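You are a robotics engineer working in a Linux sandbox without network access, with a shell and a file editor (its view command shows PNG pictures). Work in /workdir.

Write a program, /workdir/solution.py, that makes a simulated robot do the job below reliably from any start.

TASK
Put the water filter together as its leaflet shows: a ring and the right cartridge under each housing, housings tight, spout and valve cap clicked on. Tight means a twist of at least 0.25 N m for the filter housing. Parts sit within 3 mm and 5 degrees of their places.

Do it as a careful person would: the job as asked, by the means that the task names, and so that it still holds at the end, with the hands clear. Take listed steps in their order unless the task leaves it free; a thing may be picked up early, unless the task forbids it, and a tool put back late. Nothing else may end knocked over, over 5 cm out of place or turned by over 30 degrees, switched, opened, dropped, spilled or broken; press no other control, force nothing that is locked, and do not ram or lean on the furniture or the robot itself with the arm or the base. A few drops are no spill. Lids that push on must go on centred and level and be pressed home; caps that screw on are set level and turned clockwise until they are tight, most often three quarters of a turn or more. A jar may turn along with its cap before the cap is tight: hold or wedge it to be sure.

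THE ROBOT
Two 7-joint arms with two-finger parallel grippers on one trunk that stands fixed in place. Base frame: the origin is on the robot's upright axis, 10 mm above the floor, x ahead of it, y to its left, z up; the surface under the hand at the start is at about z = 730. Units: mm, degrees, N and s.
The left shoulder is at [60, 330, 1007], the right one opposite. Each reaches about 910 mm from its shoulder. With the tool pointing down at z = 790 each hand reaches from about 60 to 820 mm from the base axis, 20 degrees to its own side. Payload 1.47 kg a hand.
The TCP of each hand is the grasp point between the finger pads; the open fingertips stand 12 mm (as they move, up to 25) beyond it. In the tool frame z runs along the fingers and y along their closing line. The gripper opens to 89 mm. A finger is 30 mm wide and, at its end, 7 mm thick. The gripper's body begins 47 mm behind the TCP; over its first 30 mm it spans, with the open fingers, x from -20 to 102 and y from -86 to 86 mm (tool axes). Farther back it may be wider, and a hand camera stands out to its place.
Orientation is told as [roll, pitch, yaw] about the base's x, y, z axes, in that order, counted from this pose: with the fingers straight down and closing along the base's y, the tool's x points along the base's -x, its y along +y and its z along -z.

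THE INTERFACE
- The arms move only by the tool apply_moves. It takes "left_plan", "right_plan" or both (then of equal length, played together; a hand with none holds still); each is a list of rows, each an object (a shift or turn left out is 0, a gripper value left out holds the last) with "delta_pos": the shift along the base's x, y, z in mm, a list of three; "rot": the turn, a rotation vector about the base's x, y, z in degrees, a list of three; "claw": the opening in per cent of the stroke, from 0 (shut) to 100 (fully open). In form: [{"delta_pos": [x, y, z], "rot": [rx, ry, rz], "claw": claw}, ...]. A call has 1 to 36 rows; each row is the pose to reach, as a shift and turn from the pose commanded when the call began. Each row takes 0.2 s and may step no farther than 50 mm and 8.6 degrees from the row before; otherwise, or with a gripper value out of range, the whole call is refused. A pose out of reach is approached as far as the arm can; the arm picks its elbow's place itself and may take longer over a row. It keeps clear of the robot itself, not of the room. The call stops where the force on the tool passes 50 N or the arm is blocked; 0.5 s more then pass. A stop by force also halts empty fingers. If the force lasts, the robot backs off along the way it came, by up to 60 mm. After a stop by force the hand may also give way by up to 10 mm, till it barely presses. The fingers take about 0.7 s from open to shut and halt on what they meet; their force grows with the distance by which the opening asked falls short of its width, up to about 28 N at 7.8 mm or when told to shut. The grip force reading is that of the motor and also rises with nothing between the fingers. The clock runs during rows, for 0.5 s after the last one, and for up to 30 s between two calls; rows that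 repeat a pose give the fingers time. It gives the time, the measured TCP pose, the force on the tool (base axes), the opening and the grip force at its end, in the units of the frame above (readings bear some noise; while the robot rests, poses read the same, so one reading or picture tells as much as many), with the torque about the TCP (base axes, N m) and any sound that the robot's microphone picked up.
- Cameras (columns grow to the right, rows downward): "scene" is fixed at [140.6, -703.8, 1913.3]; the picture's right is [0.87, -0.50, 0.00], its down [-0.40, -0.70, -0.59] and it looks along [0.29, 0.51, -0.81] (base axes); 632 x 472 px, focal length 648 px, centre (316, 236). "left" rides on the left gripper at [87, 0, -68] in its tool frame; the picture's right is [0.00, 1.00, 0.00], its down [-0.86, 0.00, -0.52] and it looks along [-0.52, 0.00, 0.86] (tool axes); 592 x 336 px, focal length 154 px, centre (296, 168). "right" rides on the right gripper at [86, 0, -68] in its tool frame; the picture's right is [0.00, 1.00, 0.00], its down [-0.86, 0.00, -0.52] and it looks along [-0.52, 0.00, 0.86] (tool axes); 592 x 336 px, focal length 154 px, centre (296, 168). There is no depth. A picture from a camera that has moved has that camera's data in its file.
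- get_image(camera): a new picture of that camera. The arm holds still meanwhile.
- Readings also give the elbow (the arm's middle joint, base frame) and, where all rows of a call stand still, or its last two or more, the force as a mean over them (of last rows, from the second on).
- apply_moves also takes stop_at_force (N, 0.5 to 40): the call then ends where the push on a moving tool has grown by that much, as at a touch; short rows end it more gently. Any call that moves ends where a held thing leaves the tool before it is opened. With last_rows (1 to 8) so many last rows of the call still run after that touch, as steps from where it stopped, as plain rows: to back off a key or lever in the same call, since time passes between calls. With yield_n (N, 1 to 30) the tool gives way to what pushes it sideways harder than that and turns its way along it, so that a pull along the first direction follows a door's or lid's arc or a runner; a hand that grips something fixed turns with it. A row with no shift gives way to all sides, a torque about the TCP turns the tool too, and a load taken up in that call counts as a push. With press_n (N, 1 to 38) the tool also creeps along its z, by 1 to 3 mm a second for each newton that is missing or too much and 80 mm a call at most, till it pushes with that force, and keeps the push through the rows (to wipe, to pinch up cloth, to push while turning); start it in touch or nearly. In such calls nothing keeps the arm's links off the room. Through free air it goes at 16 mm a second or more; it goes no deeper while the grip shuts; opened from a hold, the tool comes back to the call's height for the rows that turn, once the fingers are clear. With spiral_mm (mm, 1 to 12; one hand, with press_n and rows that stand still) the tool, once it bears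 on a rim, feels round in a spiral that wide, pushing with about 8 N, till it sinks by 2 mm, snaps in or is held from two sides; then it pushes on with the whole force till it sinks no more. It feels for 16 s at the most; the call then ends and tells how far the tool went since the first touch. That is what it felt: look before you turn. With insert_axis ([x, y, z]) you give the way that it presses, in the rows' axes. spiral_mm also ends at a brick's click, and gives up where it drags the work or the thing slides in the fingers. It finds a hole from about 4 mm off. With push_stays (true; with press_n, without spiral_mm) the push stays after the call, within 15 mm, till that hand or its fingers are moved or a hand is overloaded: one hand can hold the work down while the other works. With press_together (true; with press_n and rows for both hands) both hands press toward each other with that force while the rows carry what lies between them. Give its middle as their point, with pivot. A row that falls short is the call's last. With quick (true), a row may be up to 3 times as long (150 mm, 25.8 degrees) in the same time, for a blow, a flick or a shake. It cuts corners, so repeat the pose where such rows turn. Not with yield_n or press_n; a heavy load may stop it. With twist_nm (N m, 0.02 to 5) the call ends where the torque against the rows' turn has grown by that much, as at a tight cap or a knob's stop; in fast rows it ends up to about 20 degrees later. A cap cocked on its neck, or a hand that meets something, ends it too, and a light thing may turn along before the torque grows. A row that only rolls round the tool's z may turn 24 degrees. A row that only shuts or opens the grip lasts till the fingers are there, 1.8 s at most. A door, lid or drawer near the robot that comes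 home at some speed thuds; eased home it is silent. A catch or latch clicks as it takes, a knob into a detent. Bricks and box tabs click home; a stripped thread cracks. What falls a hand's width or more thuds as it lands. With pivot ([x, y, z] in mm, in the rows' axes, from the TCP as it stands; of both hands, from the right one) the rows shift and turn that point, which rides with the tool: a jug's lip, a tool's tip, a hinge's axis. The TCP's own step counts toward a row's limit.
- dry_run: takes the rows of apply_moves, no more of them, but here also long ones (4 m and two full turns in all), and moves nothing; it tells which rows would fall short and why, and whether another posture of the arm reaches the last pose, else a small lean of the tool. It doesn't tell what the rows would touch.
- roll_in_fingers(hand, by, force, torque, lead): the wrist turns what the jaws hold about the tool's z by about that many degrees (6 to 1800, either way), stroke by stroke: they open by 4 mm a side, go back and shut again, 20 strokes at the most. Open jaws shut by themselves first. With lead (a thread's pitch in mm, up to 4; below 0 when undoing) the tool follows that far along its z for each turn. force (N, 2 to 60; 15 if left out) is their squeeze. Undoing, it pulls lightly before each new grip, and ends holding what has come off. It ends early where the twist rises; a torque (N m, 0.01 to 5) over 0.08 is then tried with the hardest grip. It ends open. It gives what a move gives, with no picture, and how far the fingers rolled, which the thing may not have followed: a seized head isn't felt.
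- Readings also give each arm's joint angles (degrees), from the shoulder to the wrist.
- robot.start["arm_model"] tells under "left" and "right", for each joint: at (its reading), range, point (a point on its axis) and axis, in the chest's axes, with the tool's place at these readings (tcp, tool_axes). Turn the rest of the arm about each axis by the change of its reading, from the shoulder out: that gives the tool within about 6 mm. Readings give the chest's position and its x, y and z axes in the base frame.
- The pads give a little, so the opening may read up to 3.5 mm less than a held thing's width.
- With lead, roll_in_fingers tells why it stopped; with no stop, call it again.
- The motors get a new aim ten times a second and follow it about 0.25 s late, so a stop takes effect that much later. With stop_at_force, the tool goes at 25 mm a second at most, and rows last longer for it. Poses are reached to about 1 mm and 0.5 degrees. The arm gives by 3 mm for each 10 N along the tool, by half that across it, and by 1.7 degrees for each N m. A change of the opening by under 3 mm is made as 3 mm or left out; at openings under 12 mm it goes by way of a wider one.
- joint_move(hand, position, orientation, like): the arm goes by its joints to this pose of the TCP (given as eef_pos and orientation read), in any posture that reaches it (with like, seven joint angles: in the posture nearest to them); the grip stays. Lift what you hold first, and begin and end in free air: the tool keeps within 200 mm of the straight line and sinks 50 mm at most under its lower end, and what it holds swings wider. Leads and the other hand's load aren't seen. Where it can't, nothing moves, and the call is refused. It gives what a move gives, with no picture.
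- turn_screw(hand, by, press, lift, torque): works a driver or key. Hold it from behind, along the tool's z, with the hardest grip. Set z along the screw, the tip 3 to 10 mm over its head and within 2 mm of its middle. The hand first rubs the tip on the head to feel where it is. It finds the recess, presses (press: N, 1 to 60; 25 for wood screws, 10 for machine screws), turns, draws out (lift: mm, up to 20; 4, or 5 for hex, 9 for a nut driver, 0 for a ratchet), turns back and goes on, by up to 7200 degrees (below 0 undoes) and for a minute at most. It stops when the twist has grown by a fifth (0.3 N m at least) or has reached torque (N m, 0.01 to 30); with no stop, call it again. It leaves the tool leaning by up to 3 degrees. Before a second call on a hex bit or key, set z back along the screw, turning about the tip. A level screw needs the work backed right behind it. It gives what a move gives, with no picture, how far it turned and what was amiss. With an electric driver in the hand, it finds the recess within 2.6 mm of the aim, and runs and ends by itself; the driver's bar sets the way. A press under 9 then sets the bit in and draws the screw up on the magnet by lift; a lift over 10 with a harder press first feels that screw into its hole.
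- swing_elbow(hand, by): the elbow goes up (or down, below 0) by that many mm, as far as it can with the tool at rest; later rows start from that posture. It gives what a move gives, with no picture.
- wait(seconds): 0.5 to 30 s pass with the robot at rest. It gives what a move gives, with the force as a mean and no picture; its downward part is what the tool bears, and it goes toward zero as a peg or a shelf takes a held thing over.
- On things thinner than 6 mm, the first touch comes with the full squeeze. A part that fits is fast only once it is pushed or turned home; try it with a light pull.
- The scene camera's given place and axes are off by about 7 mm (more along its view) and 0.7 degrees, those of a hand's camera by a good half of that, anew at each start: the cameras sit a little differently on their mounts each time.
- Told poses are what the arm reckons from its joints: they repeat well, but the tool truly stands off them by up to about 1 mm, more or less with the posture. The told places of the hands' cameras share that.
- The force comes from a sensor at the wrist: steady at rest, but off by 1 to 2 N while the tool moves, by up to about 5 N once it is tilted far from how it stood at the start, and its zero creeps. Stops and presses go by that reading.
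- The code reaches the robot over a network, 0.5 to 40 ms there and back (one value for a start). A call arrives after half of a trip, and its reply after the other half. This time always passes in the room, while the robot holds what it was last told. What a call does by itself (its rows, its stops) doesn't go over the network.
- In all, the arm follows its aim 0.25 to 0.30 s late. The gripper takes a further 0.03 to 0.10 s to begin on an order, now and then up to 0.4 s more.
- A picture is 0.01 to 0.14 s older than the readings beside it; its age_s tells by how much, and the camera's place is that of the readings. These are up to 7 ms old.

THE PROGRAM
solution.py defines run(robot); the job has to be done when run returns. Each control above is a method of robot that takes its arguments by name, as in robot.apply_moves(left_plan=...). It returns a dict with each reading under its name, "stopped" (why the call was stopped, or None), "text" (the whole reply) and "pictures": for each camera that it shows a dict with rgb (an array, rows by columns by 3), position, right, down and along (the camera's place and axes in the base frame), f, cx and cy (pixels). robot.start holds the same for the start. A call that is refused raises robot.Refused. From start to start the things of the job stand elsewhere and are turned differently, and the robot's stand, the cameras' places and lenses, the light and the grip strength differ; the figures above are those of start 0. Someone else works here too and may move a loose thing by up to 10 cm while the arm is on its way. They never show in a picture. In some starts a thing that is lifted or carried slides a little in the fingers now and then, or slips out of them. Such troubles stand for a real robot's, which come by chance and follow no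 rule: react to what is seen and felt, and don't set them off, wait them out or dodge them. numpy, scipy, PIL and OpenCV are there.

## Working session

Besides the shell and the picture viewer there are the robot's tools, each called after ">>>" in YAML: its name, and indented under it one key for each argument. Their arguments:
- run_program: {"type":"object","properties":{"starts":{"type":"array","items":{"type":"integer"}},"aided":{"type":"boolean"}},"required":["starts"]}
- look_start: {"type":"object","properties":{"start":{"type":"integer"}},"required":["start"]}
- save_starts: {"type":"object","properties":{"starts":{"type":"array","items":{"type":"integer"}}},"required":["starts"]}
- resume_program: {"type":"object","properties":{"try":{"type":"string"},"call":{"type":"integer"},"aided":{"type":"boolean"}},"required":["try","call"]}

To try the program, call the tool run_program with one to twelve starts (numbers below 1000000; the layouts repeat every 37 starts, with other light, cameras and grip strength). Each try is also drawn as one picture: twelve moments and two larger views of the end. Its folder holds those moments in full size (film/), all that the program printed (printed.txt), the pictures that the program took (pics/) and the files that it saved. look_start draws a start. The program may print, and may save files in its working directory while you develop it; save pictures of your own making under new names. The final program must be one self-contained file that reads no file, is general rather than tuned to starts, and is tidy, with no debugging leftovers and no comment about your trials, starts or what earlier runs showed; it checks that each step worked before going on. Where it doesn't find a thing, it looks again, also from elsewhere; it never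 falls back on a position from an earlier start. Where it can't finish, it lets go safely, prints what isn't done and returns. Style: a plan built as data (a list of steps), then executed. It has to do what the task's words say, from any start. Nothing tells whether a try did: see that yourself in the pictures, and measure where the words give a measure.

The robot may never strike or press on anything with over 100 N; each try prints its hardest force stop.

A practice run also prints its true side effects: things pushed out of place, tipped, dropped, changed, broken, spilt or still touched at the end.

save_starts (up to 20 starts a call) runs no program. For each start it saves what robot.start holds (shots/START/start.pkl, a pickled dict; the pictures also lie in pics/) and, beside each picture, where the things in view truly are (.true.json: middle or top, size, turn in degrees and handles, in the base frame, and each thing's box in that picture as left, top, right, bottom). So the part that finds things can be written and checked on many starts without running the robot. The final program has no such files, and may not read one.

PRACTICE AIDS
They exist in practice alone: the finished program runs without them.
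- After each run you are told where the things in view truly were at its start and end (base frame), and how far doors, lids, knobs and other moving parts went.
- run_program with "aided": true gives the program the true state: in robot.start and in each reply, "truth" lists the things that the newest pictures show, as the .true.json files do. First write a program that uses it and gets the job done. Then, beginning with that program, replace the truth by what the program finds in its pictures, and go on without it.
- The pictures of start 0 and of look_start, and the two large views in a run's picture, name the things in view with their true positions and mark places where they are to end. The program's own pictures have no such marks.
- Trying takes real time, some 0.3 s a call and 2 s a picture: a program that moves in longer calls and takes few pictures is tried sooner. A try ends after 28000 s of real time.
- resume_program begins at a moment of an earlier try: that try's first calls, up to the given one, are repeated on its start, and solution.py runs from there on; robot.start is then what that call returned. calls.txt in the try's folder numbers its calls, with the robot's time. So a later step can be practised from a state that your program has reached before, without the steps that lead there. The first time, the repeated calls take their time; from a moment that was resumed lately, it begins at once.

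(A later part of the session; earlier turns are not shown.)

```bash
cd /workdir && cat src/30_view.py src/40_parts.py
```

```text
# ---------------------------------------------------------------- pictures

WOOD = np.array([136.0, 100.0, 67.0], np.float32)   # pictures are balanced to give the bench this colour

# Membership (0 to 1) of each colour, from u = log(R/G), v = log(B/G) and the level against the bench.
COLOURS = {
    "wood": lambda u, v, level: ramp(abs(u - 0.31), 0.17, 0.11) * ramp(abs(v + 0.40), 0.21, 0.14)
    * ramp(level, 1.7, 1.5),
    "teal": lambda u, v, level: ramp(u, -0.05, -0.25) * ramp(abs(v - 0.02), 0.22, 0.12),
    "white": lambda u, v, level: ramp(np.hypot(u - 0.05, v + 0.06), 0.27, 0.17) * ramp(level, 0.5, 0.8),
    "black": lambda u, v, level: ramp(np.hypot(u, v), 0.36, 0.24) * ramp(level, 0.85, 0.6),
    "orange": lambda u, v, level: ramp(u, 0.40, 0.50) * ramp(v + 0.25 * u, 0.0, -0.12),
    "red": lambda u, v, level: ramp(u + 2 * np.minimum(v, 0), 0.02, 0.25),
    "blue": lambda u, v, level: ramp(v + 0.2 * u, 0.12, 0.28) * ramp(v - u, 0.1, 0.25) * ramp(level, 0.08, 0.16),
    "tint": lambda u, v, level: ramp(v + 0.45 * u, -0.15, -0.06) * ramp(level, 0.25, 0.45)
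    * ramp(v - u + 0.25 * ramp(level, 1.6, 1.3), -0.12, 0.03),
    "shade": lambda u, v, level: ramp(level * np.exp(v), 0.0, 2.0),
    "chrome": lambda u, v, level: ramp(np.hypot(u - 0.08, v + 0.08), 0.32, 0.2),
}


class View:
    """A hand camera's picture, with the state of the hand when it was taken."""

    def __init__(self, arm, picture):
        self.arm, self.tool, self.gap = arm, arm.frame, arm.gap
        self.told = Frame(np.array(picture["position"], float),
                          np.array([picture["right"], picture["down"], picture["along"]], float).T)
        self.focal, self.centre = picture["f"], np.array([picture["cx"], picture["cy"]]) - 0.5
        self.rgb = picture["rgb"].astype(np.float32) + 4
        red, green, blue = cv2.split(cv2.blur(self.rgb, (5, 5)))
        bench = (abs(np.log(red / green) - 0.31) < 0.14) & (abs(np.log(blue / green) + 0.41) < 0.14)
        self.rgb *= WOOD / np.median(self.rgb[bench], axis=0) if bench.sum() > 1500 else 1
        self.layers = {"rgb": self.rgb, "open": self.unhidden()}

    def camera(self, mount=None):
        mount = self.arm.mount if mount is None else mount
        return self.told.carrying(Frame(mount[:3], rotation(mount[3:])))

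    def project(self, points, mount=None):
        local = self.camera(mount).into(points)
        return local[..., :2] / np.maximum(local[..., 2:], 1.0) * self.focal + self.centre

    def unhidden(self):
        """1 where the hand itself is not in the picture."""
        mask = np.ones(self.rgb.shape[:2], np.uint8)
        for box in hand_boxes(self.gap)[:9]:
            corners = self.project(self.tool.out(list(product(*box))))
            cv2.fillConvexPoly(mask, cv2.convexHull(np.round(corners).astype(np.int32)), 0)
        margin = 3 if self.arm.mount.any() else 21
        return cv2.erode(mask, np.ones((margin, margin), np.uint8)).astype(np.float32)

    def layer(self, name):
        if name not in self.layers:
            red, green, blue = cv2.split(cv2.GaussianBlur(self.rgb, (0, 0), 0.7))
            self.layers[name] = COLOURS[name](np.log(red / green), np.log(blue / green), green / WOOD[1])
        return self.layers[name]

    def sample(self, name, pixels):
        """A layer's values at pixels of any array shape; 0 outside the picture."""
        image, flat = self.layer(name), pixels.reshape(-1, 2)
        grid = np.resize(np.clip(flat, -9, 9999), (len(flat) // 512 + 1, 512, 2)).astype(np.float32)
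        values = cv2.remap(image, grid, None, cv2.INTER_LINEAR).reshape(-1, *image.shape[2:])
        return values[:len(flat)].reshape(pixels.shape[:-1] + image.shape[2:])

    def stands_out(self, colour, inner, outer):
        """How far inner pixels have a colour that outer ones lack; chrome, a mirror, shows mostly by contrast."""
        by_colour = self.sample(colour, inner) - 0.7 * self.sample(colour, outer)
        if colour != "chrome":
            return by_colour
        inside, beside, beyond = (np.log(self.sample("rgb", p) + 12) for p in (inner, outer, 2 * outer - inner))
        opposite = np.roll(beside, beside.shape[1] // 2, axis=1)
        at_edge, *round_it = ramp(np.linalg.norm([inside, beyond, opposite] - beside, axis=-1), 0.06, 0.4)
        return np.maximum(at_edge - 0.9 * np.maximum(*round_it), -0.05) * (0.7 + 0.5 * by_colour) + 0.25 * by_colour


def evidence(views, colour, points):
    """The mean membership of points in a colour, over the views that show them."""
    total = seen = 0.0
    for view in views:
        pixels = view.project(points)
        weight = view.sample("open", pixels)
        total, seen = total + weight * view.sample(colour, pixels), seen + weight
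    return total / np.maximum(seen, 1.0)


def grid(xs, ys, z):
    return np.stack(np.broadcast_arrays(xs[:, None], ys[None, :], z), axis=-1).astype(float)


# ---------------------------------------------------------------- shapes
# outline(eyes) takes camera places (n, 3) in the shape's own frame.  It gives points on the
# silhouette (n, k, 3), their outward normals square to the line of sight, and which of them count.

def sight_normals(points, tangents, outward, eyes):
    normals = unit(np.cross(tangents, points - eyes[:, None]))
    return normals * np.sign((normals * outward).sum(-1, keepdims=True))


class Slab:
    """A flat block with rounded edges that stands on z = 0."""

    def __init__(self, colour, back, front, width, height, fillet):
        self.colour, self.height, self.fillet = colour, height, fillet
        self.middle, self.size = np.array([(back + front) / 2, 0, 0]), np.array([front - back, width])
        xs, ys = np.arange(back + 14, front - 13, 8.0), np.arange(12 - width / 2, width / 2 - 11, 4.0)
        self.rim = np.array([(x, s * width / 2, 0) for s in (1, -1) for x in xs]
                            + [(x, y, 0) for x in (front, back) for y in ys])
        self.outward = np.repeat(toward(np.array([90.0, -90, 0, 180])), [len(xs)] * 2 + [len(ys)] * 2, 0)

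    def outline(self, eyes):
        side_shows = ((eyes[:, None] - self.rim) * self.outward).sum(-1) > 0
        z = np.where(side_shows, self.fillet, self.height - self.fillet)
        core = self.rim - self.fillet * self.outward + z[..., None] * UP
        normals = sight_normals(core, np.cross(UP, self.outward), self.outward, eyes)
        return core + self.fillet * normals, normals, np.ones(z.shape, bool)

    def outside(self, points):
        """The level distance of points from the footprint; below 0 within it."""
        beyond = abs(points - self.middle)[..., :2] - self.size / 2
        return np.linalg.norm(np.maximum(beyond, 0), axis=-1) + np.minimum(beyond.max(-1), 0)


class Drum:
    """A cylinder about the z axis, whose upper edge may be rounded off by a bevel."""

    def __init__(self, colour, radius, low, high, ends=(-1, 1), bevel=0.0, weight=1.0):
        self.colour, self.radius, self.low, self.high = colour, radius, low, high
        self.ends, self.bevel, self.weight = ends, bevel, weight

    def outline(self, eyes):
        radial, pieces = toward(np.arange(0, 360, 10.0)), []
        wall_shows = eyes @ radial.T > self.radius
        for end in self.ends:
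            z, bevel = (self.high, self.bevel) if end > 0 else (self.low, 0.0)
            core = (self.radius - bevel) * radial + (z - bevel) * UP
            normals = sight_normals(core, np.cross(UP, radial), radial + end * UP, eyes)
            pieces.append((core + bevel * normals, normals, wall_shows != (end * (eyes[:, 2:] - z) > 0)))
        away = np.linalg.norm(eyes[:, :2], axis=1)
        spread = np.degrees(np.arccos(self.radius / np.maximum(away, self.radius)))
        heights = np.arange(self.low + 2, self.high - self.bevel - 1, 4.0)[:, None] * UP
        for side in (1, -1):
            normals = toward(bearing(eyes) + side * spread)[:, None] + 0 * heights
            counts = np.broadcast_to(away[:, None] > 1.5 * self.radius, normals.shape[:2])
            pieces.append((self.radius * normals + heights, normals, counts))
        return [np.concatenate(piece, axis=1) for piece in zip(*pieces)]

    def distance(self, points):
        beyond = np.stack([np.linalg.norm(points[..., :2], axis=-1) - self.radius,
                           np.maximum(self.low - points[..., 2], points[..., 2] - self.high)], axis=-1)
        return np.linalg.norm(np.maximum(beyond, 0), axis=-1) + np.minimum(beyond.max(-1), 0)

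    @cached_property
    def surface(self):
        heights = np.linspace(self.low, self.high, 2 + int(self.high - self.low) // 16)
        return np.concatenate([self.radius * toward(np.arange(0, 360, 30.0)) + z * UP for z in heights])


class Tube:
    """A round section along a curve."""

    weight = 1.0

    def __init__(self, colour, radius, curve):
        self.colour, self.radius, self.surface = colour, radius, curve
        self.tangents = unit(np.gradient(curve, axis=0))

    def outline(self, eyes):
        normals = unit(np.cross(self.tangents, self.surface - eyes[:, None]))
        normals = np.concatenate([normals, -normals], axis=1)
        points = np.tile(self.surface, (2, 1)) + self.radius * normals
        return points, normals, np.ones(normals.shape[:2], bool)

    def distance(self, points):
        return np.linalg.norm(points[..., None, :] - self.surface, axis=-1).min(-1) - self.radius


BASE = Slab("white", -130.0, 210.0, 100.0, 32.0, 4.0)    # its origin is under the middle spigot
BOARD = Slab("teal", -140.0, 140.0, 175.0, 8.0, 0.5)


# ---------------------------------------------------------------- fitting outlines to pictures

class Edges:
    """The edges that a view shows near a shape's expected outline."""

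    def __init__(self, view, shape, frame, reach):
        points, normals, counts = (a[0] for a in shape.outline(frame.into(view.camera().at)[None]))
        points, normals = points[counts], normals[counts]
        pixels = view.project(frame.out(points))
        across = view.project(frame.out(points + normals)) - pixels
        scale, across = np.linalg.norm(across, axis=1), unit(across)

        def along(name, offsets):
            return view.sample(name, pixels[:, None] + offsets[..., None] * across[:, None])

        offsets = np.arange(-reach, reach + 0.1, 0.5)[None]
        inner = (along(shape.colour, offsets - 1) + along(shape.colour, offsets - 2)) / 2
        if isinstance(shape, Slab):
            step = inner + (along("wood", offsets + 1.5) + along("wood", offsets + 3)) / 2 - 1
        else:
            step = inner - (along(shape.colour, offsets + 1) + along(shape.colour, offsets + 2)) / 2
        step *= along("open", offsets - 2) * along("open", offsets + 2)
        best = np.argmax(step - 0.2 * abs(offsets) / reach, axis=1)
        found = offsets[0, best]
        for _ in range(2):  # place the edge finely by unmixing the colours on its two sides
            rgb = along("rgb", found[:, None] + np.linspace(-2, 2, 9))
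            contrast = rgb[:, :1] - rgb[:, -1:]
            share = ((rgb - rgb[:, -1:]) * contrast).sum(-1) / ((contrast ** 2).sum(-1) + 1e-3)
            found = found + np.clip(0.5 * (np.clip(share, 0, 1).sum(1) - 0.5) - 2, -1, 1)
        good = (step[np.arange(len(best)), best] > 0.45) & (scale > 0.3)
        self.view, self.points, self.across = view, points[good], across[good]
        self.target = (pixels * across).sum(1)[good] + found[good]
        self.expected = int(((view.sample("open", pixels) > 0.9) & (scale > 0.3)).sum())

    def errors(self, frame, mount=None):
        return (self.view.project(frame.out(self.points), mount) * self.across).sum(1) - self.target


def solve(errors, start, spread):
    """Robust least squares on pixel errors, with each unknown expected within its spread of 0."""
    def residuals(x):
        e = errors(x)
        return np.concatenate([np.sign(e) * np.sqrt(np.log1p((e / 0.6) ** 2)) * 0.6, x / spread])
    return least_squares(residuals, start, x_scale=np.minimum(spread, 1.0), max_nfev=12).x


def find_slab(views, slab, table, xs, ys, yaws, avoid=()):
    """The frame at which a slab's colour, with bare bench round it, fits the views best."""
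    cell, cells = xs[1] - xs[0], grid(xs, ys, table + slab.height)
    inside, around = (evidence(views, c, cells).astype(np.float32) for c in (slab.colour, "wood"))
    for other in avoid:
        inside[slab.outside(other.into(cells)) < 20] = 0
    span = np.arange(-200, 201, cell)
    best = (-1.0, None)
    for yaw in yaws:
        beyond = slab.outside(grid(span, span, 0.0) @ rotation(UP * yaw) + slab.middle)
        masks = (beyond < 0, (beyond > 0) & (beyond < 22))
        score = sum(cv2.filter2D(image, -1, (mask / mask.sum()).astype(np.float32), borderType=cv2.BORDER_CONSTANT)
                    for image, mask in zip((inside, around), masks))
        i, j = np.unravel_index(score.argmax(), score.shape)
        if score[i, j] > best[0]:
            best = (score[i, j], Frame.upright([xs[i], ys[j], table] - rotation(UP * yaw) @ slab.middle, yaw))
    return best[1] if best[0] > 0.85 else None


def reverse(slab, frame):
    return frame.carrying(Frame.upright(2 * slab.middle, 180.0))


def calibrate(arms, views, slabs):
    """Fit the cameras' mounts, the bench's height and the (slab, frame) pairs to all views at once."""
    def frames(x):
        return [frame.nudged([x[1 + 3 * i], x[2 + 3 * i], x[0], 0, 0, x[3 + 3 * i]])
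                for i, (_, frame) in enumerate(slabs)]

    def mounts(x):
        return dict(zip(arms, x[1 + 3 * len(slabs):].reshape(-1, 6)))

    def errors(x):
        placed, mounted = frames(x), mounts(x)
        return np.concatenate([e.errors(placed[i], mounted[e.view.arm]) for i, e in edges])

    spread = np.array([30.0] + [30, 30, 10] * len(slabs) + [4, 4, 8, 0.6, 0.6, 0.6] * len(arms))
    x = np.zeros(len(spread))
    for reach in (14, 10, 6, 3, 2):
        edges = [(i, Edges(view, slabs[i][0], frame, reach)) for i, frame in enumerate(frames(x)) for view in views]
        x = solve(errors, x, spread)
        for arm, mount in mounts(x).items():
            arm.mount = mount
    for view in views:
        view.layers["open"] = view.unhidden()
    return frames(x), float(np.median(abs(errors(x))))


# ---------------------------------------------------------------- the parts
# A part's origin is the middle of its foot, and z is its axis.

class Kind:
    """A sort of part: its shapes, how wide it is in the fingers and the heights to take it at."""

    def __init__(self, name, count, shapes, height, radius, width, holds, least_score):
        self.name, self.count, self.shapes, self.least_score = name, count, shapes, least_score
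        self.height, self.radius, self.width, self.holds = height, radius, width, holds
        self.middle, self.opening = UP * height / 2, width + (14 if width > 9 else 11)
        self.surface = np.concatenate([shape.surface for shape in shapes])
        self.thin = isinstance(shapes[0], Tube)
        self.core = self.surface[::5] if self.thin else np.linspace(0.1, 0.9, 4)[:, None] * height * UP

    def distance(self, points):
        return np.min([shape.distance(points) for shape in self.shapes], axis=0)


def cartridge(name, colour):
    return Kind(f"{name} cartridge", 1, [Drum(colour, 18.2, 0, 92)], 92, 18.2, 36.4, (87, 76, 64), 0.42)


def swan_neck():
    bend = np.radians(np.arange(0, 181, 7.5))
    arch = np.column_stack([38 - 38 * np.cos(bend), 0 * bend, 113 + 38 * np.sin(bend)])
    return np.concatenate([np.arange(3, 110, 7.0)[:, None] * UP, arch, [(76, 0, 108), (76, 0, 103)]])


RING = Kind("sealing ring", 3, [Tube("red", 2.1, 26.3 * toward(np.arange(0, 360, 8.0)) + 2 * UP)], 4, 28, 8.8, (0,), 0.4)
COTTON, CARBON, CERAMIC = cartridge("cotton", "white"), cartridge("carbon", "black"), cartridge("ceramic", "orange")
HOUSING = Kind("housing", 3, [Drum("tint", 26.3, 16, 96, (1,), 7.0), Drum("blue", 28.5, 0, 16, (-1,), weight=2.0)],
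               96, 28.5, 52.4, (84, 72, 60), 0.27)
CAP = Kind("valve cap", 1, [Drum("blue", 13.1, 0, 18, bevel=1.0)], 19, 13.5, 26.8, (28,), 0.35)
SPOUT = Kind("spout", 1, [Tube("chrome", 5.0, swan_neck())], 156, 5, 10.0, (116, 100, 84), 0.25)


def agreement(kind, ats, axes, views, margin):
    """For each of many poses, how far the views show the kind's colours inside its outline only."""
    total = count = 0.0
    for view, shape in product(views, kind.shapes):
        eyes = np.einsum("ni,nij->nj", view.camera().at - ats, axes)
        points, normals, counts = shape.outline(eyes)
        apart = margin + 1.3 * np.linalg.norm(eyes - kind.middle, axis=1)[:, None, None] / view.focal
        inner, outer = (view.project((points + step * normals) @ axes.transpose(0, 2, 1) + ats[:, None])
                        for step in (-np.minimum(apart, shape.radius), apart))
        weight = shape.weight * counts * view.sample("open", inner) * view.sample("open", outer)
        total += (weight * view.stands_out(shape.colour, inner, outer)).sum(1)
        count += (0.8 * weight + 0.2 * shape.weight * counts).sum(1)
    return total / np.maximum(count, 30.0)


def climb(kind, seeds, views, spread, anchor=None):
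    """From the seed frames, the best frame that a narrowing random search finds, and its score.

    spread is the size of its first shifts and turns: about the anchor, or else about the part's middle.
    """
    random = np.random.default_rng(0)
    ats, axes = np.array([seed.at for seed in seeds]), np.array([seed.axes for seed in seeds])
    basis = anchor.axes if anchor else np.eye(3)
    for scale in 0.8 ** np.arange(12):
        scores = agreement(kind, ats, axes, views, 3 * scale)
        best = np.argsort(-scores)[:8]
        found = Frame(ats[best[0]], axes[best[0]]), float(scores[best[0]])
        ats, axes = ats[np.resize(best, 96)], axes[np.resize(best, 96)]
        noise = random.normal(size=(96, 6)) * spread * scale * (np.arange(96) >= len(best))[:, None]
        pivots, turns = anchor.at if anchor else ats + axes @ kind.middle, rotation(noise[:, 3:] @ basis.T)
        ats, axes = pivots + np.einsum("nij,nj->ni", turns, ats - pivots) + noise[:, :3] @ basis.T, turns @ axes
    return found


def refine(shapes, frame, views, anchor, spread, reaches=(3, 2)):
    """Fit outlines to edges.  spread tells how far the frame may shift and turn in the anchor's axes.

    Gives the frame, and the share of the expected outline that was found there.
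    """
    local, x = frame.seen_from(anchor), np.zeros(6)

    def placed(x):
        return anchor.carrying(Frame(x[:3], rotation(x[3:]))).carrying(local)

    def errors(x):
        return np.concatenate([e.errors(placed(x)) for e in edges])

    for reach in reaches:
        edges = [Edges(view, shape, placed(x), reach) for view, shape in product(views, shapes)]
        x = solve(errors, x, np.array(spread, float))
    return placed(x), (abs(errors(x)) < 1.2).sum() / max(sum(e.expected for e in edges), 12)


def resting(kind):
    """The ways a part can rest on a flat top with its middle over the origin."""
    standing = {SPOUT: [], HOUSING: [0, 180]}.get(kind, [0])
    frames = [Frame(UP * kind.height * flip / 180, rotation([flip, 0, 0])) for flip in standing]
    for roll, yaw in product({RING: [], SPOUT: [90, -90]}.get(kind, [90]), range(0, 360, 10 if kind is SPOUT else 30)):
        axes = rotation(UP * yaw) @ rotation([roll, 0, 0])
        frames.append(Frame(UP * kind.radius - axes @ kind.middle, axes))
    return frames


def search(kind, views, spots, tries):
    """The best (frame, score) pairs for parts that rest near any of the spots, best first."""
    ats, axes = [], []
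    for way in resting(kind):
        likely = evidence(views, kind.shapes[0].colour, spots[:, None] + way.out(kind.core)).mean(1)
        ats.extend(spots[likely > (0.15 if kind.thin else 0.4)] + way.at)
        axes.extend([way.axes] * (len(ats) - len(axes)))
    ats, axes, found = np.reshape(ats, (-1, 3)), np.reshape(axes, (-1, 3, 3)), []
    scores = np.concatenate([[]] + [agreement(kind, ats[i:i + 500], axes[i:i + 500], views, 4.0)
                                    for i in range(0, len(ats), 500)])
    middles = ats + axes @ kind.middle
    while len(found) < tries and scores.max(initial=0) > 0.1:
        close = flat_distance(middles, middles[scores.argmax()]) < 35
        fits = []
        for group in (close & (axes[:, 2, 2] > 0.5), close & (axes[:, 2, 2] <= 0.5)):
            seeds = [Frame(ats[i], axes[i]) for i in np.argsort(-scores * group)[:8] if group[i]]
            if seeds:
                frame, score = climb(kind, seeds, views, [5, 5, 3, 6, 6, 10])
                fits.append((frame, score - 0.06 * (frame.tilt > 50)))
        found.append(max(fits, key=lambda fit: fit[1]))
        scores[close | (flat_distance(middles, found[-1][0].out(kind.middle)) < 35)] = 0
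    return sorted(found, key=lambda fit: -fit[1])


def score_of(kind, frame, views):
    return float(agreement(kind, frame.at[None], frame.axes[None], views, 1.0)[0])
```

```bash
cd /workdir && cat src/50_bench.py src/60_plan.py
```

```text
# ---------------------------------------------------------------- what is on the bench

COLLARS, VALVE, SOCKET = [(-85.0, 0.0), (0.0, 0.0), (85.0, 0.0)], (168.7, -26.0), (168.7, 26.0)    # on the base
RING_RESTS, HOLDER = [(-90.0, 40.0), (0.0, 40.0), (90.0, 40.0)], (89.5, -45.0)                  # on the seal board
SPOUT_SAG = 1.0     # how far the spout leans in its holder
INLET = (-136.0, 0.0, 16.0)
FITTINGS = np.concatenate(
    [Drum("white", radius, 32, top).surface + (*place, 0) for place, radius, top in
     [(c, 22, 46) for c in COLLARS] + [(c, 5.5, 56) for c in COLLARS] + [(VALVE, 5, 46), (SOCKET, 11, 50)]]
    + [grid(np.arange(-130, 211, 10), np.arange(-50, 51, 10), 32).reshape(-1, 3)])
STANDS = np.concatenate([Drum("teal", 9, 8, 28).surface + (*HOLDER, 0)] + [
    grid(x + np.arange(-32, 33, 4), y + np.array([-13, -9, 9, 13]), 12.5).reshape(-1, 3) for x, y in RING_RESTS])
CELL = 5.0
XS, YS = np.arange(200, 1000, CELL), np.arange(-850, 750, CELL)


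def grown(mask, distance):
    return CELL * ndimage.distance_transform_edt(~mask) <= distance


class Part:
    def __init__(self, kind, frame, views):
        self.kind, self.frame, self.seated = kind, frame, False
        self.views = views      # those that show it where it is now

    @property
    def middle(self):
        return self.frame.out(self.kind.middle)


class Bench:
    """The base, the boards, the parts, and a mound over everything else that stands there."""

    def __init__(self):
        self.top, self.base, self.boards, self.parts = 740.0, None, [], []
        self.spots = self.clutter = self.clearings = None

    def find_slabs(self, views):
        base = find_slab(views, BASE, self.top, XS, YS, range(0, 180, 4))
        boards = []
        while len(boards) < 2 and None not in boards:
            boards.append(find_slab(views, BOARD, self.top, XS, YS, range(-88, 92, 4), boards))
        if None in (base, *boards):
            raise Trouble("the base or a board is not in sight")
        self.base, self.boards = base, boards

    def orient_slabs(self, views):
        """Turn the base's frame so that its dark fittings and its blue inlet fit, and put the seal board first."""
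        def whiteness(base):
            patch = grid(np.arange(-6, 7, 3), np.arange(-6, 7, 3), 0)
            points = base.out([patch + (*VALVE, 35), patch + (*SOCKET, 50)])
            return evidence(views, "shade", points).mean() - 0.3 * evidence(views, "blue", base.out([INLET]))[0]

        def rings_on(board):
            points = np.concatenate([RING.surface + (*rest, 16) for rest in RING_RESTS])
            return evidence(views, "red", board.out(points)).mean()

        self.base = min(self.base, reverse(BASE, self.base), key=whiteness)
        self.boards = sorted((max(board, reverse(BOARD, board), key=rings_on) for board in self.boards),
                             key=rings_on, reverse=True)

    def move_base(self, base):
        for part in self.parts:
            if part.seated:
                part.frame = base.carrying(part.frame.seen_from(self.base))
        self.base = base

    def follow_base(self, views):
        """Fit the base to close views, for it slides a little as parts are pushed on."""
        base, share = refine([BASE], self.base, views, self.base, [1.5, 1.5, 0.01, 0.001, 0.001, 1], (6, 3, 2))
        if share < 0.25:
            raise Lost("the base is not where it was")
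        self.move_base(base)

    def follow_boards(self, views):
        """Where close views show that a board has slid, move it with all that stands on it."""
        for i, old in enumerate(self.boards):
            new, share = refine([BOARD], old, views, old, [4, 4, 0.01, 0.001, 0.001, 2], (10, 6, 3, 2))
            if share > 0.5 and flat_distance(old.at, views[0].tool.at) < 220 \
                    and flat_distance(new.out(BOARD.rim), old.out(BOARD.rim)).mean() > 2:
                self.boards[i] = new
                for part in self.parts:
                    if BOARD.outside(old.into(part.frame.at)) < 0:
                        part.frame, part.views = new.carrying(part.frame.seen_from(old)), []

    def follow_slabs(self, views):
        """Find the base and the boards again, near where they were."""
        def follow(slab, frame):
            xs, ys = (np.arange(-300, 301, CELL) + centre for centre in frame.out(slab.middle)[:2])
            frame = find_slab(views, slab, self.top, xs, ys, frame.yaw + np.arange(-40, 41, 4)) or frame
            return refine([slab], frame, views, frame, [9, 9, 0.01, 0.001, 0.001, 5], (8, 5, 3, 2))[0]

        self.move_base(follow(BASE, self.base))
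        self.boards = [follow(BOARD, board) for board in self.boards]

    def floor(self, points):
        """The height of the flat top under points."""
        slabs = [(BASE, self.base)] + [(BOARD, board) for board in self.boards]
        return self.top + np.max([slab.height * (slab.outside(f.into(points)) < 0) for slab, f in slabs], axis=0)

    def map_clutter(self, wood):
        cells = grid(XS, YS, self.top)
        known = self.floor(cells) > self.top
        for part in self.parts:
            known |= flat_distance(cells, part.middle) < (75 if part.frame.tilt > 45 else 40)
        known = grown(known, 15)
        behind_edge = np.maximum.accumulate(~grown(wood < 0.35, 10), axis=0)
        other = ~grown(~grown((wood < 0.35) & ~known & behind_edge, 60), 60) & ~known
        depth = CELL * ndimage.distance_transform_edt(other)
        self.clutter = (cells + UP * np.minimum(25 + 1.8 * depth, 270)[..., None])[::3, ::3][other[::3, ::3]]
        self.clearings = cells[::8, ::8][~grown((wood < 0.35) | other | (self.floor(cells) > self.top), 48)[::8, ::8]]

    def loose(self, kind):
        return [part for part in self.parts if part.kind is kind and not part.seated]

    def room(self, points, ignoring=None):
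        """The distance of points from the inlet and from all known parts but one."""
        return np.min([np.linalg.norm(points - self.base.out(INLET), axis=-1) - 12]
                      + [p.kind.distance(p.frame.into(points)) for p in self.parts if p is not ignoring], axis=0)

    def obstacles(self, ignoring):
        return np.concatenate([self.base.out(FITTINGS), self.boards[0].out(STANDS)]
                              + [board.out(BOARD.rim + BOARD.height * UP) for board in self.boards]
                              + [p.frame.out(p.kind.surface) for p in self.parts if p is not ignoring])

    def sightings(self, kind, views, spots, tries, ignoring=None):
        """The frames at which the views show a part of that kind that is not known already."""
        if kind is SPOUT:
            holder = self.boards[0].carrying(Frame.upright((*HOLDER, BOARD.height)))
            seeds = [Frame(holder.at, rotation(UP * yaw) @ rotation([0, SPOUT_SAG, 0])) for yaw in range(0, 360, 3)]
            frame, score = climb(kind, seeds, views, [0, 0, 0, 0, 0, 2], holder)
            if score > kind.least_score:
                yield frame
        spots = spots[self.room(spots + 10 * UP, ignoring) > 2] + 6 * UP * (kind is RING)
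        for frame, score in search(kind, views, spots, tries):
            room = self.room(frame.out(kind.core), ignoring)
            if score > kind.least_score and (np.median(room) > 3 if kind is RING else room.min() > 0):
                yield frame

    def take_stock(self, views):
        cells = grid(XS, YS, self.top)
        wood = evidence(views, "wood", cells)
        cells[..., 2] = self.floor(cells)
        on_bench = ~grown(~grown(~grown(wood < 0.35, 10) | (cells[..., 2] > self.top), 70), 70)
        self.spots = cells[::2, ::2][on_bench[::2, ::2]]
        self.parts = [part for part in self.parts if part.seated]
        for kind in (CERAMIC, CARBON, COTTON, HOUSING, RING, CAP, SPOUT):
            missing = kind.count - sum(part.kind is kind for part in self.parts)
            for _, frame in zip(range(missing), self.sightings(kind, views, self.spots, 2 * kind.count + 3)):
                self.parts.append(Part(kind, self.settle(kind, frame, views), views))
        self.map_clutter(wood)

    def settle(self, kind, frame, views):
        """Fit a part finely; one that is about upright stands square on what is under it."""
        if kind is SPOUT:
            spread = [0.3, 0.3, 0, 0.3, 0.3, 2] if frame.tilt < 10 else [1.5] * 6
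            return climb(kind, [frame], views, spread, Frame.upright(frame.at))[0]
        frame, _ = refine(kind.shapes, frame, views, Frame.upright(frame.out(kind.middle)), [5] * 3 + [15] * 3, (4, 3, 2))
        if frame.tilt > 90 and kind in (RING, COTTON, CARBON, CERAMIC):
            frame = frame.carrying(Frame(2 * kind.middle, rotation([180, 0, 0])))
        if frame.tilt > (6 if kind is RING else 13):
            return frame
        at = frame.out(kind.middle) - kind.middle
        floors = self.floor(at + 9 * toward(np.arange(0, 360, 45.0)))
        floor = floors[np.argmin(abs(floors - at[2]))]
        on_floor = at[2] < floor + (4 if kind is RING else 9)
        frame = Frame.upright([*at[:2], floor if on_floor else at[2]])
        return refine(kind.shapes, frame, views, frame, [5, 5, 0.01 if on_floor else 3] + [0.001] * 3, (4, 3, 2))[0]


# ---------------------------------------------------------------- choosing grips and paths

LEANS = (0, 10, 20, 30, 42, 55, -15, -30, -42, -55)
RING_GRIPS = {0: (23.4, 23.5), 28: (25.8, 27.5)}    # lean: the TCP's distance from the ring's axis, and its height

Carry = namedtuple("Carry", "ease arm pick place goal")


def box_distance(boxes, points):
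    beyond = np.maximum(boxes[..., 0] - points[:, None], points[:, None] - boxes[..., 1])
    return np.sqrt((np.maximum(beyond, 0) ** 2).sum(-1).min(initial=1e4))


def tip_depth(lean, gap):
    """How far the lowest corner of the fingertips is under the TCP."""
    return tip_length(gap) * np.cos(np.radians(lean)) + 15 * abs(np.sin(np.radians(lean)))


def turns_for(frame):
    """The turns of the hand at which its closing line is square to a part's axis."""
    return np.arange(0, 360, 15.0) if abs(frame.axis[2]) > 0.997 else bearing(frame.axis) + np.array([0, 180])


def holding(held, goal, turn):
    """The tool pose that brings a held part's foot and axis to a goal."""
    slant = np.arctan2(held.axis[0], -held.axis[2]) - np.arctan2(goal.axis @ toward(turn), goal.axis[2])
    pose = Pose(np.zeros(3), turn, float(wrap(np.degrees(slant))))
    return pose.shifted(goal.at - pose.frame.out(held.at))


def headroom(kind, frame, pose):
    """The rise from a grip that brings the fingertips clear over the part."""
    return frame.out(kind.surface)[:, 2].max() + 22 + tip_depth(pose.lean, kind.opening) - pose.at[2]


class Site:
    """What the hand has to keep clear of round a place while it handles a part."""

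    def __init__(self, bench, centre, part=None, radius=330):
        self.bench = bench
        self.things, self.clutter = (points[flat_distance(points, centre) < radius]
                                     for points in (bench.obstacles(part), bench.clutter))

    def ease(self, arm, pose, gap, rise=0.0):
        """A mark for a pose that is entered from that much higher; None where it is not possible."""
        slack = min(arm.slack(pose), arm.slack(pose.shifted(rise * UP)))
        if slack < 0 or abs(pose.lean) > 66:
            return None
        tool, boxes = pose.frame, hand_boxes(gap)
        corners = tool.out([list(product(*box)) for box in boxes])
        height = (corners[..., 2] - self.bench.floor(corners)).min(1)
        things, clutter = (box_distance(boxes, tool.into(points)) for points in (self.things, self.clutter))
        if height[:2].min() < -2 or height[6:].min() < 8 or things < 1 or clutter < 6:
            return None
        return (2 * ramp(slack, 0, 30) + 4 * np.sqrt(ramp(things, 1, 12)) + 2 * ramp(clutter, 6, 50)
                - abs(pose.lean) * (0.02 if pose.lean > 0 else 0.035) - abs(arm.posture(pose).roll) / 400
                - 0.4 * arm.parked)

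    def passes(self, pose, gap, load):
        """Whether the hand, and the (kind, held) load in it, are well clear of everything."""
        tool, points = pose.frame, np.concatenate([self.things, self.clutter])
        points = points[flat_distance(points, pose.at) < 300]
        if load:
            kind, frame = load[0], tool.carrying(load[1])
            near = frame.into(points[flat_distance(points, frame.at) < 150])
            if kind.distance(near).min(initial=99) < 14 or frame.out(kind.surface)[:, 2].min() < self.bench.top + 30:
                return False
        return box_distance(hand_boxes(gap), tool.into(points)) > 14


def grips(bench, part):
    """Tool poses that take a part, each with a key that is the same for the same hold on it."""
    kind, frame = part.kind, part.frame
    for turn in turns_for(frame):
        if kind is RING:
            for (lean, (offset, height)), side in product(RING_GRIPS.items(), (90, -90)):
                yield (0, lean, side), Pose(frame.at + offset * toward(turn + side) + height * UP, turn, lean)
            continue
        if kind is SPOUT and frame.tilt < 4:
            turn += frame.yaw
        for (rank, hold), lean in product(enumerate(kind.holds), LEANS):
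            at = frame.out(UP * (kind.height / 2 if hold > kind.height and frame.tilt > 50 else hold))
            lowest = bench.floor(at) + np.clip(kind.radius - 12, 1.2, 6) + tip_depth(lean, kind.width)
            yield (rank, lean, turn * (kind is SPOUT or frame.tilt > 4)), Pose(at, turn, lean).at_height(max(at[2], lowest))


def best_picks(bench, arms, part):
    """For each arm and way of holding a part, the easiest grip as (ease, arm, pose); easiest first."""
    kind, site, best = part.kind, Site(bench, part.middle, part), {}
    own = part.frame.out(kind.surface)
    for arm, (key, pose) in product(arms, grips(bench, part)):
        ease = site.ease(arm, pose, kind.opening, headroom(kind, part.frame, pose))
        if ease is None or (kind is not RING and box_distance(hand_boxes(kind.opening), pose.frame.into(own))
                            < (9 if kind is SPOUT else 4)):
            continue
        ease -= 0.4 * key[0]
        if ease > best.get((arm, key), (-99,))[0]:
            best[arm, key] = (ease, arm, pose)
    return sorted(best.values(), key=lambda pick: -pick[0])


def best_place(site, arm, kind, held, goal, rise):
    """The easiest pose that puts a held part at a goal, as (ease, pose), or None."""
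    turns = turns_for(goal)
    if kind is SPOUT:
        turns = [goal.yaw - holding(held, goal, 0.0).frame.carrying(held).yaw]
    poses = [holding(held, goal, turn) for turn in turns]
    marks = [(site.ease(arm, pose, kind.width + 8, max(rise, headroom(kind, goal, pose))), pose) for pose in poses]
    return max((mark for mark in marks if mark[0] is not None), key=lambda mark: mark[0], default=None)


def best_carry(bench, picks, part, goal, rise=0.0):
    """The easiest way to bring a part to a goal in one grip, or None."""
    site, best = Site(bench, goal.at, part), None
    for ease, arm, pick in picks:
        if best and ease + 8 <= best.ease:
            break
        place = best_place(site, arm, part.kind, part.frame.seen_from(pick.frame), goal, rise)
        if place and (not best or ease + place[0] > best.ease):
            best = Carry(ease + place[0], arm, pick, place[1], goal)
    return best


def next_carry(bench, arms, part, goal, rise):
    """The carry to the goal, or else one to a clearing from which the part can go on."""
    kind, picks = part.kind, best_picks(bench, arms, part)
    direct = best_carry(bench, picks, part, goal, rise)
    if not picks or kind is SPOUT or (direct and part.frame.tilt < 45):
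        return direct
    clearings = bench.clearings[bench.room(bench.clearings + 20 * UP, part) > 45]
    detour = flat_distance(clearings, part.middle) + 0.5 * flat_distance(clearings, goal.at)
    clearings = clearings[np.argsort(detour)][:40]
    for ways in (resting(kind)[:1], [way for way in resting(kind) if abs(way.tilt - 90) < 1][::2]):
        options = []
        for spot, way in product(clearings[::len(ways)], ways):
            rested = Part(kind, way.shifted(spot), [])
            first = best_carry(bench, picks, part, rested.frame)
            if not first:
                continue
            onward = (goal, rise) if len(ways) == 1 else (Frame.upright(spot),)
            second = best_carry(bench, best_picks(bench, arms, rested), rested, *onward)
            if second:
                options.append(first._replace(ease=first.ease + 0.5 * second.ease - 12))
            if len(options) == 4:
                break
        if options or direct:
            return max(options, key=lambda carry: carry.ease, default=direct)
    return None


def path_to(bench, arm, goal, gap, part=None, load=None):
    """Poses up from where the hand is and across to over a goal, as low as is safe."""
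    start = arm.pose
    turn, lean, length = arm.turn_between(start, goal), goal.lean - start.lean, flat_distance(start.at, goal.at)
    shares = np.linspace(0, 1, 2 + int(max(length / 34, np.hypot(turn, lean) / 7)))
    site = Site(bench, (start.at + goal.at) / 2, part, length / 2 + 300)
    z = max(start.at[2], goal.at[2])
    while True:
        path = [arm.eased(Pose(start.at + s * (goal.at - start.at), start.turn + s * turn,
                               start.lean + s * lean).at_height(z)) for s in shares]
        if z > bench.top + 320 or all(site.passes(pose, gap, load) for pose in path):
            return path
        z += 15
```

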